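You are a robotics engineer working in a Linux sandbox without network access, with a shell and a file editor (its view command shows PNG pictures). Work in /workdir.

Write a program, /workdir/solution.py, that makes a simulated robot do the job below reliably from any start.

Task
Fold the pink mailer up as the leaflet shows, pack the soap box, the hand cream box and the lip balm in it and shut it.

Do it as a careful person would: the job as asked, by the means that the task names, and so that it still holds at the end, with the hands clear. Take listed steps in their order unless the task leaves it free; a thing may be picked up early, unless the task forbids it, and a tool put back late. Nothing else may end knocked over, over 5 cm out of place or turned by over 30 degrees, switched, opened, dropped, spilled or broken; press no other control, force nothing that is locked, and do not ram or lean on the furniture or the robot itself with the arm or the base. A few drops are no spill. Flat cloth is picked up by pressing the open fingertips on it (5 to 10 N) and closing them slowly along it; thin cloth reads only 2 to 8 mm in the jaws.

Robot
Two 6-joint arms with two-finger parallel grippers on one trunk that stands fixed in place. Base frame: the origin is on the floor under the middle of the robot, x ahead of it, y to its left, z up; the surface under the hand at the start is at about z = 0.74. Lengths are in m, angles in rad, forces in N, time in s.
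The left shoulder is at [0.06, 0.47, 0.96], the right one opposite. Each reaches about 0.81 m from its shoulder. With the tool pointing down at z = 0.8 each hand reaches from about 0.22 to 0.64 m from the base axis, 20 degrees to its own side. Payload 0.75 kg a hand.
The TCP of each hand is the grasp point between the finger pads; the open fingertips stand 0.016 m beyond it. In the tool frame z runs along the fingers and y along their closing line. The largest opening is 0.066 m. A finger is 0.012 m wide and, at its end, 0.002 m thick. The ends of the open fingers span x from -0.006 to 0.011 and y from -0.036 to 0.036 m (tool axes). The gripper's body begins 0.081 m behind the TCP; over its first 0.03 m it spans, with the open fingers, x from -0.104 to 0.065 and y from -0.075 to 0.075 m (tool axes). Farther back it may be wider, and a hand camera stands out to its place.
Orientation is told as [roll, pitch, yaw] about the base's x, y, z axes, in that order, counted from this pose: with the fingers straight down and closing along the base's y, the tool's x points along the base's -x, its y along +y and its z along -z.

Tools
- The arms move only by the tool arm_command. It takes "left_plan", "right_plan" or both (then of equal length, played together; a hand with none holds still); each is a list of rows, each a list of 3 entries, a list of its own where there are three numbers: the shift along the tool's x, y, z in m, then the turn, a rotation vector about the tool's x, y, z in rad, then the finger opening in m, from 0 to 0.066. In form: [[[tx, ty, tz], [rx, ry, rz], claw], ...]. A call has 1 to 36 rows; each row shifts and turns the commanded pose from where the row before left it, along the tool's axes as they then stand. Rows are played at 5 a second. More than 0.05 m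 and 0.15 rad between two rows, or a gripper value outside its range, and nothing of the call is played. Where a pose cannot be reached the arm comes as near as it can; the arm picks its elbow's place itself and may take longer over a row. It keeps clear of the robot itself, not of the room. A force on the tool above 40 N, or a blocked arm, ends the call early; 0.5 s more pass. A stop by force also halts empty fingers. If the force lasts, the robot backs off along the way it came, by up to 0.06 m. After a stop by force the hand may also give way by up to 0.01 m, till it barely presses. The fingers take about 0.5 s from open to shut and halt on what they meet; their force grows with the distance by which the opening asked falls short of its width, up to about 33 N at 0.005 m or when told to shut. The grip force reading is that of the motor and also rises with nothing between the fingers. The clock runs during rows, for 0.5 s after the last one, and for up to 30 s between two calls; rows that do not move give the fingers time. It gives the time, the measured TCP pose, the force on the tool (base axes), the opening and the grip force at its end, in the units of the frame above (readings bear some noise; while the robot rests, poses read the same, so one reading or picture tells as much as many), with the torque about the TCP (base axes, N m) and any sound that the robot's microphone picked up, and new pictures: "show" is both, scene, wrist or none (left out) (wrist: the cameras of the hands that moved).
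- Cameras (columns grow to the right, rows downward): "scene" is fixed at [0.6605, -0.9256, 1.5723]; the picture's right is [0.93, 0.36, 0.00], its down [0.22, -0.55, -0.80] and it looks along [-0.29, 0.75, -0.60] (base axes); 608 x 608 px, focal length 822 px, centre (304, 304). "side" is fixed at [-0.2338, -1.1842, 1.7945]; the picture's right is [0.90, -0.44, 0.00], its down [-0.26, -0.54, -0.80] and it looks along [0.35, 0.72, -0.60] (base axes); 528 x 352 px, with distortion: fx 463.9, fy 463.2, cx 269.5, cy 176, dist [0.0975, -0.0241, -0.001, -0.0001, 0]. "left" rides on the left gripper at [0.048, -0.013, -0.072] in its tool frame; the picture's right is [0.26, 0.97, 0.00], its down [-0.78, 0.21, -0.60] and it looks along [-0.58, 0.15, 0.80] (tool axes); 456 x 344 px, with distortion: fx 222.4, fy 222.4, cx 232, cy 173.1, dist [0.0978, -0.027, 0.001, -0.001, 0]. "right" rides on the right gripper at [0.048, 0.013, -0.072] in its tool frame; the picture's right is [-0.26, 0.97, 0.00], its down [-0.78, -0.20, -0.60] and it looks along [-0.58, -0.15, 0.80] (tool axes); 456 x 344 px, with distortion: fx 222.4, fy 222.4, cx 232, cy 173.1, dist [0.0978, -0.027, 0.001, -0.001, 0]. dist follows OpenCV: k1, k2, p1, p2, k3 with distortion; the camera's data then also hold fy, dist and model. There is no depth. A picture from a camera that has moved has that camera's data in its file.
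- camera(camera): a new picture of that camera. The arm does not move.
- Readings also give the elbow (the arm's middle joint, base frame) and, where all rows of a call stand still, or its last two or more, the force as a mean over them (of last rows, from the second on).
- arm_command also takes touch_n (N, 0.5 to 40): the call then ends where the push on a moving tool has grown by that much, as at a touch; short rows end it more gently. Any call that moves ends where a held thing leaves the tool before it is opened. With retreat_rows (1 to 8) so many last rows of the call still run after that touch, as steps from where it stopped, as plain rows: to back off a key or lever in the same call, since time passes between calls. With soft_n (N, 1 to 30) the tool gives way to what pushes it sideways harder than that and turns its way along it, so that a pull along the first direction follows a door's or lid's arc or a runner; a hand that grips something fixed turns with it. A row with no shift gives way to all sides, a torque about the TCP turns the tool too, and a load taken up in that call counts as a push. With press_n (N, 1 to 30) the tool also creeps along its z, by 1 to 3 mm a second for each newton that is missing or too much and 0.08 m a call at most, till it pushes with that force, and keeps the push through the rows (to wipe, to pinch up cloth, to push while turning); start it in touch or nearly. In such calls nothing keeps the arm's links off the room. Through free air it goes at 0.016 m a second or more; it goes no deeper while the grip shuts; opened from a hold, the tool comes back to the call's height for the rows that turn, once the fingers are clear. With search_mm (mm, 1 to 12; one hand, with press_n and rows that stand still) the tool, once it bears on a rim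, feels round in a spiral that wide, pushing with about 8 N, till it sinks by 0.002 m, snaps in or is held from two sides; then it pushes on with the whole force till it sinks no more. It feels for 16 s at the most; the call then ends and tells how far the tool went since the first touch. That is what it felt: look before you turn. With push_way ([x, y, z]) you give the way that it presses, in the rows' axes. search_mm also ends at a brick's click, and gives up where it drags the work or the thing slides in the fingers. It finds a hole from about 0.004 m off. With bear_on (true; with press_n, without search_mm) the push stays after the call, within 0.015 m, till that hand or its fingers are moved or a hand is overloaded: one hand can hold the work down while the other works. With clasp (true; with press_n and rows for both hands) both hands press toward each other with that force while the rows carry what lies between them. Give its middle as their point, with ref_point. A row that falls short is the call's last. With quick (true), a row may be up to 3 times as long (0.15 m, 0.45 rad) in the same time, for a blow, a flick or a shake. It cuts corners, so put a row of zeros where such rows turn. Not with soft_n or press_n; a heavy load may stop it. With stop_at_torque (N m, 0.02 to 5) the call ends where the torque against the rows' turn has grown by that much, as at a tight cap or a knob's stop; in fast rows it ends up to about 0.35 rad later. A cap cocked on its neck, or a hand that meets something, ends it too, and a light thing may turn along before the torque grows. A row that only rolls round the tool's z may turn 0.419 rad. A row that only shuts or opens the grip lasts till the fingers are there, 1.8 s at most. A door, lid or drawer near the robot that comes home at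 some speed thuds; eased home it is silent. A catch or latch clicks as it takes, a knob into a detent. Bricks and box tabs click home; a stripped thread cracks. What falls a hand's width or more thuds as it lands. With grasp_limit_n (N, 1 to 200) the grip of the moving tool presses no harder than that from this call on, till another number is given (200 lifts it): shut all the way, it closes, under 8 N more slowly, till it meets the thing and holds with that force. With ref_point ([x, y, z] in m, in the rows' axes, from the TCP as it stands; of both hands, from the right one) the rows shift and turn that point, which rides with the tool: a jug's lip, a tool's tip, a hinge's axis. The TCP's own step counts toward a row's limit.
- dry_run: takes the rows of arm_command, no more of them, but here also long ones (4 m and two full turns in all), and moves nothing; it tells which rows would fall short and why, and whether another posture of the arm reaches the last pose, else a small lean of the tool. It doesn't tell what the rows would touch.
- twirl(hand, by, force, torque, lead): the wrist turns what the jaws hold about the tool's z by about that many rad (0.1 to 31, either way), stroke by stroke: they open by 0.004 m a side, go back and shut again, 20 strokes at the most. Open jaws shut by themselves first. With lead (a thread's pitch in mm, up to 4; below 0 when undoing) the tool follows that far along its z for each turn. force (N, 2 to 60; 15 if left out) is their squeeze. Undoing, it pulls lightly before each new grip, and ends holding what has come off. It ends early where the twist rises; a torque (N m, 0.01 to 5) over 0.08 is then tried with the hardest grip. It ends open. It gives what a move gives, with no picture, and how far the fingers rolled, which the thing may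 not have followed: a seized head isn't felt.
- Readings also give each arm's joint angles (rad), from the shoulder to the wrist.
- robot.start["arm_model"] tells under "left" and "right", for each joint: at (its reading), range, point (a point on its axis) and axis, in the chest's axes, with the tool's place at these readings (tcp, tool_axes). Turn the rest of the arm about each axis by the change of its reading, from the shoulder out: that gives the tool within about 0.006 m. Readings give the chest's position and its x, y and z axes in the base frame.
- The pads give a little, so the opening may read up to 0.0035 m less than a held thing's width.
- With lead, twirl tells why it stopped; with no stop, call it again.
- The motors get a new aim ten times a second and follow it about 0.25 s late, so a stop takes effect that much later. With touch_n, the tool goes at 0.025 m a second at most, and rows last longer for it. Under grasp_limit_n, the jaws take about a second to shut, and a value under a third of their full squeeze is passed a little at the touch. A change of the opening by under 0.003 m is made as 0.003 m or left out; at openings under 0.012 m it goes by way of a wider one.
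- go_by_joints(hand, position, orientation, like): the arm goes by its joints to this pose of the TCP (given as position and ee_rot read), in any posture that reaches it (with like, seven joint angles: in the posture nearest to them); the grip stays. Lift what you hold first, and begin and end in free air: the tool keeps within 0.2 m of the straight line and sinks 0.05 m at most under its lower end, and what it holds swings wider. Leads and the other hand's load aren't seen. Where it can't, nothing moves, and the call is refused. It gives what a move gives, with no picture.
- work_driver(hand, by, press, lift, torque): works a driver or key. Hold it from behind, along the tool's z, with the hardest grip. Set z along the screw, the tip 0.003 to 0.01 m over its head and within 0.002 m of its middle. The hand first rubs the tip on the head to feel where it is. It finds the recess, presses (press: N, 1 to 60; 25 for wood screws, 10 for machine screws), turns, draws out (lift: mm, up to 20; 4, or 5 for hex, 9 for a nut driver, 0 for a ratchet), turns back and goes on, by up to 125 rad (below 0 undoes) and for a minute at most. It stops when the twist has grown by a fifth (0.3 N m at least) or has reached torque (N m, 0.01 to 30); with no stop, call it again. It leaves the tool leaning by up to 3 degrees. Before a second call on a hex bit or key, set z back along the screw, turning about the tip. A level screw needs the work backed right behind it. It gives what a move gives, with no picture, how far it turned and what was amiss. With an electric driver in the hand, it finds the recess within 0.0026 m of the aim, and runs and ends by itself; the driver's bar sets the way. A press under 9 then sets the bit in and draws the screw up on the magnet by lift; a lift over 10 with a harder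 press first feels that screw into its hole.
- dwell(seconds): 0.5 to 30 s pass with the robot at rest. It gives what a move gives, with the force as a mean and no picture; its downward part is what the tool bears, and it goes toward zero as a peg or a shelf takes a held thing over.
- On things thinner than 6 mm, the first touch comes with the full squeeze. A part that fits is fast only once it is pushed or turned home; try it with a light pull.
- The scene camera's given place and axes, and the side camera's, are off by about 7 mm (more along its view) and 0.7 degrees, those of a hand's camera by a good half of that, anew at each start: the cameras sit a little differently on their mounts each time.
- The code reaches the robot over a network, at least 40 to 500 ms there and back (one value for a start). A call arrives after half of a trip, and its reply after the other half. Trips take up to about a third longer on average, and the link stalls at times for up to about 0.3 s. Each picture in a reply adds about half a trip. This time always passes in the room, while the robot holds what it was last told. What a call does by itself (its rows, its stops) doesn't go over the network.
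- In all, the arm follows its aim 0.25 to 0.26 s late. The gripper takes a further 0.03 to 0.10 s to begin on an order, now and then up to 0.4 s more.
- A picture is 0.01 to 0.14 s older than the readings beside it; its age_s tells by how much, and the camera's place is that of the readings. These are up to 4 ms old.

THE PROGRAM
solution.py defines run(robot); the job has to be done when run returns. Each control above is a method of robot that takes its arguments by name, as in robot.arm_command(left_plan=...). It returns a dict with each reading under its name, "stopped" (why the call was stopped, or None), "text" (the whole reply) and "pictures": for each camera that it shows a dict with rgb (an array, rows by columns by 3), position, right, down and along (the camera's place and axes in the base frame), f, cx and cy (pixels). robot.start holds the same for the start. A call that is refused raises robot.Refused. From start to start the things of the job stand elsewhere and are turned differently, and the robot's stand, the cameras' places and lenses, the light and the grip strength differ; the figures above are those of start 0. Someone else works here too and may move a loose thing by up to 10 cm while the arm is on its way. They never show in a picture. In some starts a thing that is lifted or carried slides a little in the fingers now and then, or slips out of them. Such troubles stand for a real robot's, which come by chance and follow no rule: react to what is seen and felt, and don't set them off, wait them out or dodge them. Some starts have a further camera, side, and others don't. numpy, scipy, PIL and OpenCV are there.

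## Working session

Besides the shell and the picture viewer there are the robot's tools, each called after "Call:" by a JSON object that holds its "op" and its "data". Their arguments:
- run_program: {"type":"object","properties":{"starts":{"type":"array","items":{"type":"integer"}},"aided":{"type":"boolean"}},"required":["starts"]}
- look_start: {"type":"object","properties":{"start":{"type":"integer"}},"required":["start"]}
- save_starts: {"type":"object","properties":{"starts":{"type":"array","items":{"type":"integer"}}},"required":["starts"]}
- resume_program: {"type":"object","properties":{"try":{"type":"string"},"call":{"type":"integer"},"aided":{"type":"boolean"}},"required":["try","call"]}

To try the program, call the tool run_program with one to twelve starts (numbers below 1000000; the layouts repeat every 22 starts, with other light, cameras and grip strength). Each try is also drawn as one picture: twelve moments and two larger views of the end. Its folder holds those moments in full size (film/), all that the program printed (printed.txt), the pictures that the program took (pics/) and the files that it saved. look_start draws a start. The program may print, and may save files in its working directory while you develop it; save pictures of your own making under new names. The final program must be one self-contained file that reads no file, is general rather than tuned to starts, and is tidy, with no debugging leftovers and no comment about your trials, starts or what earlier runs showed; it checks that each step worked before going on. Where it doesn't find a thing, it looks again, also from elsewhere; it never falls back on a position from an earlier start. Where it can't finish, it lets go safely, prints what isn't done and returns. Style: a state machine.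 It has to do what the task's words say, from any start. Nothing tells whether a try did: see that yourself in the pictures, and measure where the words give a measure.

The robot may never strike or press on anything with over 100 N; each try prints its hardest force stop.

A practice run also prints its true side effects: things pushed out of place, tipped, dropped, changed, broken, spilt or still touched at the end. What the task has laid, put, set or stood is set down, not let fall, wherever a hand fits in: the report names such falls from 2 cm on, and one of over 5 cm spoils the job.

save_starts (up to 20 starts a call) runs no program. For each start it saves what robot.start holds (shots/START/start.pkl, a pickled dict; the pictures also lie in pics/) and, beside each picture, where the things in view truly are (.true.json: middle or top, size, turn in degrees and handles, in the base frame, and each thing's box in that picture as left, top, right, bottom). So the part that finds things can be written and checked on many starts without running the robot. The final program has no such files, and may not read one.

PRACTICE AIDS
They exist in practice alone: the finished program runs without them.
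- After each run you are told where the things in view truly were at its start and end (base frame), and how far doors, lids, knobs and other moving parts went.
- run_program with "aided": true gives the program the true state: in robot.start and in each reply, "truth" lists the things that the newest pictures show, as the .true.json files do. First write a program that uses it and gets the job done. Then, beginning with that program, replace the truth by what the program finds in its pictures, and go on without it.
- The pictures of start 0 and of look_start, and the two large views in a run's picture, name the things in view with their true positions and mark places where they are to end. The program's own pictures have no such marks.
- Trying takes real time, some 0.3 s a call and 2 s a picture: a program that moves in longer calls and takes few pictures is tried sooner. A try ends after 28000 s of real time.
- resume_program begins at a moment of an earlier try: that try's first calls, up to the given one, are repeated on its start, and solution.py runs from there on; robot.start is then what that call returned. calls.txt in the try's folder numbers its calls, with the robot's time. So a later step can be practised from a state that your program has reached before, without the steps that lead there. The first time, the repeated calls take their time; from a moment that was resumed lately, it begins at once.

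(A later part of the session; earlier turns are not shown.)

```bash
cd /workdir && wc -l src/*.py
```

```text
   46 src/a_head.py
  134 src/b_model.py
  302 src/c_vision.py
  295 src/d_arm.py
  114 src/e_eyes.py
  166 src/f_bench.py
  388 src/g_fold.py
  173 src/h_pack.py
  139 src/i_job.py
    1 src/z_dev.py
 1758 total
```

```bash
cd /workdir && cat src/g_fold.py
```

```text
# ---------------------------------------------------------------- folding

class Folding(Bench):
    """The steps of the leaflet. A crease springs back by about a third, so each is folded too far and held for a while."""

    def flat_place(self):
        return min(0.345, self.far - 0.272)

    def slide_to(self, x):
        """Drags the mailer until it lies straight at x, with a fingertip of each hand pressed on it."""
        for _ in range(4):
            start = self.mailer
            way = vec(x - start.x, WORK_Y - start.y, -start.yaw)
            if np.abs(way / (0.012, 0.018, 6)).max() < 1:
                return
            u, v = (np.clip(1000 * (0.42 - start.x), 60, 170), 75) if start.folds['back'] < 10 else (0, 140)
            paths = {}
            for arm in self.arms:
                wrist = np.interp(start.point(u, v * arm.side, 0)[0], (0.35, 0.55), (0.1, -0.2)), 0.35 * arm.side, 1
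                self.hold(arm, u, v * arm.side, wrist @ start.axes, (0, 1, 0) @ start.axes, 7)
                points = [start.moved(*way * share).point(*start.local(arm.aim.point)) for share in np.linspace(0, 1, 7)]
                paths[arm] = [arm.aim._replace(point=b, push=arm.aim.push + 3 * unit(b - a)) for a, b in zip(points, points[1:])]
            self.hands.play(paths, step=0.008)
            st(self, 'slid', *self.arms)
            self.mailer = start.moved(*way)
            for arm in self.arms:
                self.bear(arm, 3)
            for arm in self.arms:
                self.let_go(arm, 50)
            self.look_around(slack=0.02)
        raise Mishap('the mailer does not slide to its place')

    def lift_edge(self, arm, u, v, width, angle):
        """Lifts a flap that lies flat by the friction of a fingertip on its edge, so that its crease keeps it off the table."""
        inward, up, force = vec(0, -arm.side, 0), vec(0, 0, 1), 11

        def aim(place, push=(0, 0, 0)):
            return self.at(place, up - 0.33 * inward, (0, 1, 0), OPEN, arm.side, push)

        start = aim(vec(u, v, 0.5) - 8 * inward)
        self.hands.travel(arm, self.beside(start, 0, 0, 50))
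        self.land(arm, start, 6)
        edge = vec(u, v, self.mailer.local(arm.aim.point)[2])
        self.hands.go(arm, *[aim(edge + depth * inward, push * inward - 6 * up) for depth, push in ((0, 2), (2, force / 2 + 1), (2, force + 1))],
                      step=0.003, rest=1)
        st(self, 'at edge', arm)
        hinge = self.mailer.local(arm.where(arm.side).point) + width * inward
        self.hands.go(arm, *[aim(hinge + width * (up * np.sin(a) - inward * np.cos(a)) + 5 * up, force * inward * np.cos(a / 1.3))
                             for a in np.radians(np.linspace(0, angle, 8))], step=0.005)
        here = arm.where(arm.side)
        self.hands.go(arm, self.beside(here, 0, 12 * arm.side, 10), self.beside(here, 0, 42 * arm.side, 10), step=0.015)

    # The back wall has no edge to take it by: it is worked through the lid's left wing.

    def lift_wing(self):
        self.hold(self.right, 150, -50, (np.interp(self.mailer.x, (0.26, 0.34), (-0.12, -0.35)), -0.45, 1), (1, -0.8, 0), 24)
        self.look_from(self.left, 0.006)
        self.lift_edge(self.left, 184, 140.5, 53, 50)
        self.let_go(self.right, 40)
        self.let_go(self.left, 40)

    def on_wing(self, grip, back, lid, wing, pull=0, down=0, gap=0, off=0):
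        """The left hand with a finger under the wing; grip is the place along it, the fingers' slant and that finger."""
        place, slant, finger = grip
        return self.on('left wing', {'back': back, 'lid': lid, 'left wing': wing}, (place, 98, -CARD / 2 - off), (slant, 1, 0),
                       (0, 0, -finger), gap, finger, (-pull, 0, -down))

    def pinch_wing(self, grip, angle):
        arm, folds, (place, slant, _) = self.left, self.mailer.folds, grip
        aim = partial(self.on_wing, grip, folds['back'], folds['lid'], angle)
        under, rise = aim(gap=OPEN, off=2), -9 if folds['back'] > 20 else 3
        outside = under._replace(point=self.on('lid', {}, (place + 25 * slant, 152, rise), (0, 1, 0), (0, 0, 1), 0).point)
        self.hands.travel(arm, self.beside(outside, 0, 20, 50), outside)
        self.hands.settle(arm)
        self.hands.go(arm, under, step=0.01)
        self.hands.go(arm, *[aim(gap=gap, off=4) for gap in (0.05, 0.035, 0.02, 0.014)])
        self.hands.settle(arm)
        self.pinch({arm: aim()})

    def bend_wing(self, grip, *steps):
        self.hands.go(self.left, *[self.on_wing(grip, *step) for step in steps], step=0.01)
        self.note_folds(dict(zip(('back', 'lid', 'left wing'), steps[-1])))
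        st(self, f'{steps[-1]}', self.left)
        if self.left.gap < 0.0008:
            raise Mishap('the wing slipped out of the fingers')

    def drop_wing(self):
        self.hands.go(self.left, self.left.aim.told_by(0)._replace(gap=0.03), rest=2)
        self.hands.go(self.left, self.left.aim.drawn_back(0.075))

    def raise_back(self):
        """Gives the back wall its first bend, and draws the mailer, which is shorter now, away from the robot."""
        grip, carried = (172, 0.2, 1), (45, 0, 10)
        near = np.interp(self.mailer.x, (0.26, 0.3), (1, 0))
        self.hold(self.right, 15 * near - 10, -20 * near - 125, (0.1 * near - 0.08, -0.42, 1), (0, 1, 0), 24)
        self.look_from(self.left, 0.006)
        self.pinch_wing(grip, 58)
        self.bend_wing(grip, (15, 0, 50), (30, 3, 42), (45, 6, 30, 0, 1), (60, 8, 22, 0, 3), (75, 8, 10, 0, 4), (88, 8, 0, 0, 5))
        self.hands.wait(3)
        self.bend_wing(grip, (75, 5, 5, 0, 3), (60, 2, 10), carried)
        self.let_go(self.right, 80)
        self.mailer = Mailer(min(WORK_X, self.far - 0.18), WORK_Y, 0, self.mailer.folds)
        self.hands.go(self.left, self.beside(self.on_wing(grip, *carried), 0, 0, 4), step=0.012)
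        self.drop_wing()

    def fold_back(self):
        grip, holder = (145, 0.7, -1), self.right
        self.slide_to(min(WORK_X, self.far - 0.18))
        self.hold(holder, -35, 10, (-0.8, -0.15, 1), (-0.87, 0.5, 0), 24)
        self.look_from(self.left, 0.006)
        self.pinch_wing(grip, 25)
        self.bend_wing(grip, (60, -5, 20, 1, 0), (75, -12, 15, 2, 2), (90, -18, 10, 3, 4), (105, -22, 5, 3, 6), (118, -24, 0, 2, 9))
        held = holder.aim.relaxed()
        way_out = self.beside(held, 0, -10, 18), self.beside(held, 5, -220, 30)
        self.hands.go(holder, held, *way_out)
        self.bend_wing(grip, (130, -24, 0, 1, 9), (145, -24, 0, 1, 9))
        self.hands.wait(15)
        self.bend_wing(grip, (130, -24, 0, 1, 9), (116, -24, 0, 2, 9))
        self.hands.go(holder, way_out[0])
        self.land(holder, held, 24)
        self.bend_wing(grip, (105, -22, 0, 2, 5), (92, -14, 5, 1, 1), (81, -4, 10))
        self.drop_wing()
        self.hands.go(holder, held, *way_out)

    def prop_front(self):
        """Rocks the mailer back by its wing, and lets the front wall come down on a finger."""
        lifter, arm = self.arms
        self.pinch_wing((145, 0.7, -1), self.mailer.folds['left wing'])
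        self.look_from(arm, 0.006)
        level, pivot = self.beside(lifter.aim, 0, 0, 1), self.mailer.point(HALF_DEPTH, 0, 0)

        def rocked(angle):
            rock = turn(self.mailer.axes[:, 1] * np.radians(angle))
            return level._replace(point=pivot + rock @ (level.point - pivot), axes=rock @ level.axes)

        prop = self.at((-110, 80, 1), (-0.42, -0.15, 1), (-1, 0, 0), OPEN, 1)
        self.hands.travel(arm, self.beside(prop, -5, -80, 125), self.beside(prop, -14, 0, 80))
        self.hands.go(lifter, rocked(20), step=0.005)
        truth(self)
        self.hands.travel(arm, self.beside(prop, -18, 0, 6))
        self.hands.settle(arm)
        self.hands.go(arm, self.beside(prop, 0, 0, 3), prop._replace(push=vec(0, 0, -5)), step=0.004)
        self.bear(arm, 6)
        self.hands.go(lifter, rocked(9), step=0.004)
        self.drop_wing()
        truth(self)

    def fold_front(self):
        holder, arm = self.arms

        def aim(angle, force):
            lean, at_edge = np.interp(angle, (30, 60, 100, 142), (0.42, 0.33, 0.33, 0.55)), angle < 72
            return self.against('front', {'front': angle}, (-119 if at_edge else -106, 80), (-lean, -0.15, 1), (-1, 0, 0),
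                                np.interp(angle, (20, 70), (OPEN, 0.032)), 1, force).drawn_back(-0.014 * at_edge)

        def sweep(*steps):
            aims = [aim(*step) for step in steps]
            self.hands.play({arm: aims, holder: [holder.aim._replace(push=vec(*-0.6 * pushing.push[:2], -22)) for pushing in aims]}, step=0.008)
            st(self, f'front {steps[-1]}', arm)

        self.slide_to(WORK_X)
        self.prop_front()
        self.hold(holder, -5, 150, (-0.06, 0.54, 1), (0, 1, 0), 22)
        sweep((14, 5), (30, 6), (45, 6))
        sweep((60, 6), (75, 6), (90, 7), (108, 8))
        sweep((120, 8), (132, 9), (142, 10))
        truth(self)
        self.hands.wait(15)
        sweep((130, 7), (115, 4), (100, 2), (85, 0), (74, 0))
        self.let_go(arm, 60)
        self.hands.travel(arm, self.beside(arm.aim, 0, -160, 30))
        self.let_go(holder, 60)

    def hold_front(self, arm):
        """Takes the front wall between the whole length of the fingers, with their tips pressed on the base."""
        def aim(gap, height):
            return self.on('front', {'front': 88.5}, (-HALF_DEPTH - height, 35 * arm.side, 0), (-1, 0.15 * arm.side, 0), (0, 0, arm.side), gap)

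        self.hands.travel(arm, self.beside(arm.aim, 0, 0, 40), aim(0.04, 100))
        self.hands.travel(arm, aim(0.04, 50), aim(0.022, 25))
        self.land(arm, aim(0.014, 1.5), 2)
        self.pinch({arm: arm.aim})
        self.bear(arm, 20)

    def fold_ear(self, arm, wall):
        s, name, back = arm.side, f'{arm.hand} {wall} ear', wall == 'back'
        start, standing = self.mailer.folds[name], self.mailer.folds[wall]

        def aim(angle, force=0, off=4):
            guide = np.interp(angle, (start, 100), (standing, 82)) if back else 88
            wrist = (-0.38 if back else np.interp(angle, (20, 110), (-0.35, 0.05)), 0.95 * s, 1)
            return self.against(name, {name: angle, wall: guide}, (76 if back else -72, (129 if back else 133) * s), wrist,
                                (-0.77 * s, -0.64, 0), 0, 0, force, off)

        behind = aim(start, off=18 if back else 12)
        way_in = [(-60, 15, 80), (-40, 28, 15), (0, 28, 10)] if back else [(20, 0, 80), (-10, 0, 60)]
        self.hands.travel(arm, *[self.beside(behind, u, v * s, w) for u, v, w in way_in], behind)
        self.hands.settle(arm)
        for angles in np.linspace(start, 70, 7), np.linspace(82, 140, 6):
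            self.hands.go(arm, *[aim(angle, np.interp(angle, (start, start + 20, 140), (0, 2.5, 4))) for angle in angles], step=0.007)
        st(self, name, arm)
        truth(self, (arm.hand,))
        self.hands.wait(12)
        self.hands.go(arm, aim(120, 2), aim(100, 1), aim(80), aim(62), step=0.007)
        self.hands.go(arm, self.beside(arm.aim, -10, 20 * s, 50))

    def fold_ears(self, arm):
        holder = self.hands.other(arm)
        self.slide_to(WORK_X)
        self.hold_front(holder)
        self.look_from(arm, 0.006, {'back': (60, 85)})
        for wall in 'back', 'front':
            if self.mailer.folds[f'{arm.hand} {wall} ear'] < 62:
                self.fold_ear(arm, wall)
        self.hands.travel(arm, self.beside(arm.aim, 0, 0, 80))
        self.withdraw(holder, 0.025, 0.1)

    def hold_base(self, arm):
        self.hold(arm, 3, 50 * arm.side, (-0.25, 0.07 * arm.side, 1), (0, -1, 0), 22)

    def leave_base(self, arm):
        free = arm.aim.relaxed()
        self.hands.go(arm, free, *[self.beside(free, u, v * arm.side, w) for u, v, w in ((-6, 10, 30), (-12, 26, 62), (-18, 60, 90))], step=0.015)

    def lift_flap(self, arm):
        holder = self.hands.other(arm)
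        self.hold_base(holder)
        self.look_from(arm, 0.006)
        self.lift_edge(arm, 0, 228.5 * arm.side, 130, 45)
        self.let_go(arm, 40)
        self.leave_base(holder)

    def on_flap(self, arm, outer, roll, force):
        """The inner fingertip against the side flap, as that is raised and then bent over by the angle roll."""
        s, hand, stage = arm.side, arm.hand, outer + roll
        folds = {f'{hand} outer': outer, f'{hand} top': 0.82 * roll, f'{hand} inner': 0.18 * roll}
        wrist = (np.interp(stage, (20, 100, 145), (0.12, -0.1, -0.55)), s * np.interp(stage, (20, 70, 110, 165), (0.5, 0.42, 0.3, 0.03)), 1)
        twist = np.radians(np.interp(stage, (30, 90), (35, 0)))
        aim = self.against(f'{hand} inner', folds, (8, s * (229 if roll < 15 else 196)), wrist, (s * np.sin(twist), -np.cos(twist), 0),
                           0.048 if roll > 50 else 0, s, force, np.interp(roll, (0, 90), (2, 0)))
        if roll >= 15:
            return aim
        depth = np.interp(outer, (30, 80), (0.014, 0.038))
        bulk = (0.38 * depth - 0.001) * np.cos(twist) + (0.47 * depth + 0.005) * np.sin(twist)
        return aim.shifted(aim.axes @ vec(bulk * np.sin(twist), -s * bulk * np.cos(twist), depth))

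    def astride(self, arm, outside, height, gap, inward, down):
        """The fingers to both sides of a side wall, told by the outer fingertip."""
        s = arm.side
        u, lean = np.interp(height, (28, 56), (41, 12)), np.interp(height, (28, 56), (0.81, 0.55))
        return self.at((u, s * outside, height), (-lean, 0, 1), (0, -1, 0), gap, -s, (0, -s * inward, -down))

    def right_back_wall(self, arm):
        """Takes a back ear and pushes it down on the base, which stands the back wall upright and holds the mailer."""
        s, name, start = arm.side, f'{arm.hand} back ear', self.mailer.folds['back']

        def aim(angle, gap, push=(0, 0, 0)):
            return self.on(name, {'back': angle, name: 86}, (93, 130 * s, 0), (1, 0.72 * s, 0), (0, 0, -s), gap, 0, push)

        self.hands.travel(arm, aim(start, 0.036).drawn_back(0.06))
        self.hands.settle(arm)
        self.hands.go(arm, aim(start, 0.036), step=0.012)
        self.pinch({arm: arm.aim})
        self.hands.go(arm, aim(min(start + 4, 90), 0, (-2, 0, -6)), aim(90, 0, (-2, 0, -10)), step=0.003)
        self.note_folds({'back': 90})

    def hold_wall(self, arm, u, wrist, force):
        """Presses on the top of a side wall that is locked."""
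        aim = self.at((u, (92.5 + 4 * wrist[1]) * arm.side, 66), vec(1, arm.side, 1) * wrist, (0, 1, 0), 0)
        self.hands.travel(arm, self.beside(aim, 0, 35 * wrist[1] * arm.side, 25 + 30 * wrist[1]))
        self.land(arm, aim, force)

    def lock_wall(self, arm):
        """Rolls the inner wall down, shuts the wall between the fingers, and presses its tabs home with the gripper's rail."""
        clicks = self.hands.clicks
        for steps in (((115, 74, 0.048, 0, 6), (114, 56, 0.044, -2, 6)), ((105, 54, 0.034, 0, 7), (100, 52, 0.024, 3, 8), (100, 44, 0.021, 3, 6))):
            self.hands.go(arm, *[self.astride(arm, *step) for step in steps], step=0.003)
        wlog(self, 'rolled', arm)
        self.hands.go(arm, self.astride(arm, 100, 28, 0.026, 2, 3), self.astride(arm, 100, 21, 0.028, 1, 2), step=0.005)
        self.insist(arm, (1, 0, 1))
        wlog(self, 'low', arm)
        high = self.astride(arm, 100, 21, 0.01, 0, 0).told_by(0)
        for gap in 0, 0.0102, 0.0095, 0.011:
            self.hands.go(arm, high._replace(gap=gap), rest=4, grasp_limit_n=19)
            self.hands.go(arm, self.beside(arm.aim, 0, 0, -9)._replace(push=vec(0, 0, -16)), step=0.003, grasp_limit_n=7)
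            self.bear(arm, 28)
            wlog(self, 'pressed', arm)
            if self.hands.clicks > clicks:
                return True
            self.hands.go(arm, high._replace(gap=0.02), step=0.005)
        return False

    def fold_wall(self, arm):
        s, holder, hand = arm.side, self.hands.other(arm), arm.hand
        self.hold_base(holder)
        self.look_from(arm, 0.006, {f'{hand} outer': (5, 45)})
        start, first = self.mailer.folds[f'{hand} outer'], self.mailer.folds[f'{holder.hand} outer'] < 75
        outside = self.beside(self.on_flap(arm, start, 0, 0), 0, 12 * s, -3)
        self.hands.travel(arm, self.beside(outside, 0, 0, 90), outside)
        self.hands.settle(arm)
        self.hands.go(arm, *[self.on_flap(arm, angle, 0, 2) for angle in np.linspace(start, 90, 7)], step=0.008)
        self.hands.go(arm, *[self.on_flap(arm, 89, roll, 5) for roll in (15, 30, 45, 60, 75)], step=0.008)
        wlog(self, 'raised', arm)
        self.leave_base(holder)
        if first:
            self.right_back_wall(holder)
        else:
            self.hold_wall(holder, 0, (-0.55, 0.15, 1), 15)
        if self.lock_wall(arm):
            self.note_folds({f'{hand} {name}': 90 for name in ('outer', 'top', 'inner', 'front ear', 'back ear')} | {'front': 88, 'back': 91})
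        self.mailer = self.mailer.moved(*self.mailer.axes[:2, 1] * (self.mailer.local(arm.where().point)[1] - 94.8 * s) / 1000, 0)
        self.withdraw(arm, 0.02, 0.1)
        self.withdraw(holder, 0.03 if first else 0, 0.07)

    def fold_wings(self):
        """Takes both wings from above, folds them in and lowers the lid till they stand between the side walls."""
        folds = self.mailer.folds

        def aim(arm, lid, wing, gap=0, inward=0, down=0):
            s, name = arm.side, f'{arm.hand} wing'
            return self.on(name, {'lid': lid, name: wing}, (189, 113.5 * s, 0), (1, 0.27 * s, np.interp(wing, (40, 95), (0, -0.2))),
                           (0, 0, -s), gap, 0, (0, -s * inward, -down))

        around = {arm: aim(arm, folds['lid'], folds[f'{arm.hand} wing'], 0.038) for arm in self.arms}
        for arm in self.arms:
            self.move_clear(arm, around[arm].drawn_back(0.06), (0.2, 0.28))
        self.hands.play({arm: [around[arm]] for arm in self.arms}, step=0.015)
        for arm in self.arms:
            self.hands.settle(arm)
        self.pinch(around)
        steps = ((-5, 25, 0, 0, 2), (-5, 50, 0, 2, 3), (0, 75, 0, 4, 4), (3, 102, 0, 6, 5), (15, 102, 0, 6, 5), (25, 100, 0, 6, 4),
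                 (35, 96, 0, 4, 4), (45, 92, 0, 1, 4), (58, 92, 0, 0, 4))
        self.hands.play({arm: [aim(arm, *step) for step in steps] for arm in self.arms}, step=0.006)
        st(self, 'wings', *self.arms)
        truth(self, ('scene', 'left', 'right'))
        self.hands.wait(20)
        loose = {arm: aim(arm, 56, 90, 0.016) for arm in self.arms}
        self.hands.play({arm: [loose[arm]] for arm in self.arms}, rest=2)
        self.hands.play({arm: [loose[arm].drawn_back(0.045), self.beside(loose[arm].drawn_back(0.045), 0, 70 * arm.side, 30)]
                         for arm in self.arms}, step=0.015)
        self.note_folds({'lid': 35, 'left wing': 88, 'right wing': 88})

    def crease_tuck(self):
        arm, lid, tuck = self.left, self.mailer.folds['lid'], self.mailer.folds['tuck']

        def aim(lid, tuck, force=0, gap=0):
            push = ry(-90 - lid - tuck) @ vec(-force, 0, 0.3 * force)
            return self.on('tuck', {'lid': lid, 'tuck': tuck}, (272, 42, 0), (0.1, 1, 0), (0, 0, 1), gap, 0, push)

        self.hands.travel(arm, aim(lid, tuck, gap=0.045).drawn_back(0.07))
        self.hands.go(arm, aim(lid, tuck, gap=0.04), step=0.015)
        self.pinch({arm: arm.aim})
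        self.hands.go(arm, aim(min(lid, 45), max(tuck, 20), 2), aim(45, 40, 4), aim(45, 60, 4), aim(45, 82, 4), step=0.006)
        st(self, 'tuck', arm)
        self.hands.wait(10)
        self.hands.go(arm, aim(45, 65), aim(45, 48), step=0.008)
        self.withdraw(arm, 0.03, 0.07)
        self.note_folds({'lid': 43, 'tuck': 45})

    def shut_lid(self):
        """One finger bends the tuck in behind the front wall, while the other keeps the lid down and then shuts it."""
        arm, holder = self.arms
        wrist, closing = (-0.27, 0.1, 1), (-1, 0, 0)

        def on_tuck(lid, tuck, force=0, off=0):
            return self.against('tuck', {'lid': lid, 'tuck': tuck}, (262, 25), wrist, closing, 0.045, 1, force, off)

        def on_lid(lid, force):
            return self.against('lid', {'lid': lid}, (182, 25), wrist, closing, OPEN, -1, force)

        self.hold_wall(holder, -10, (-0.2, 0.75, 1), 22)
        self.look_from(arm, 0.005, {'lid': (25, 80)})
        self.crease_tuck()
        self.look_from(arm, 0.005, {'lid': (25, 60), 'tuck': (20, 70)})
        start = self.mailer.folds['lid'], self.mailer.folds['tuck']
        self.hands.travel(arm, on_tuck(*start, off=50), on_tuck(*start, off=8))
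        self.hands.settle(arm)
        self.hands.go(arm, on_tuck(48, 60, 1), on_tuck(50, 80, 2), on_tuck(54, 100, 2), on_tuck(56, 116, 2), step=0.004)
        self.hands.go(arm, on_tuck(60, 117, 2), on_tuck(67, 112, 2), step=0.004)
        st(self, 'tuck in', arm)
        truth(self, ('scene', 'left'))
        self.hands.go(arm, on_lid(70, 3), on_lid(76, 4), on_lid(83, 6), on_lid(90, 8), step=0.004)
        self.bear(arm, 15)
        st(self, 'lid', arm)
        self.hands.wait(20)
        self.let_go(arm, 80)
        self.let_go(holder, 80)
        self.note_folds({'lid': 90, 'tuck': 89})
```

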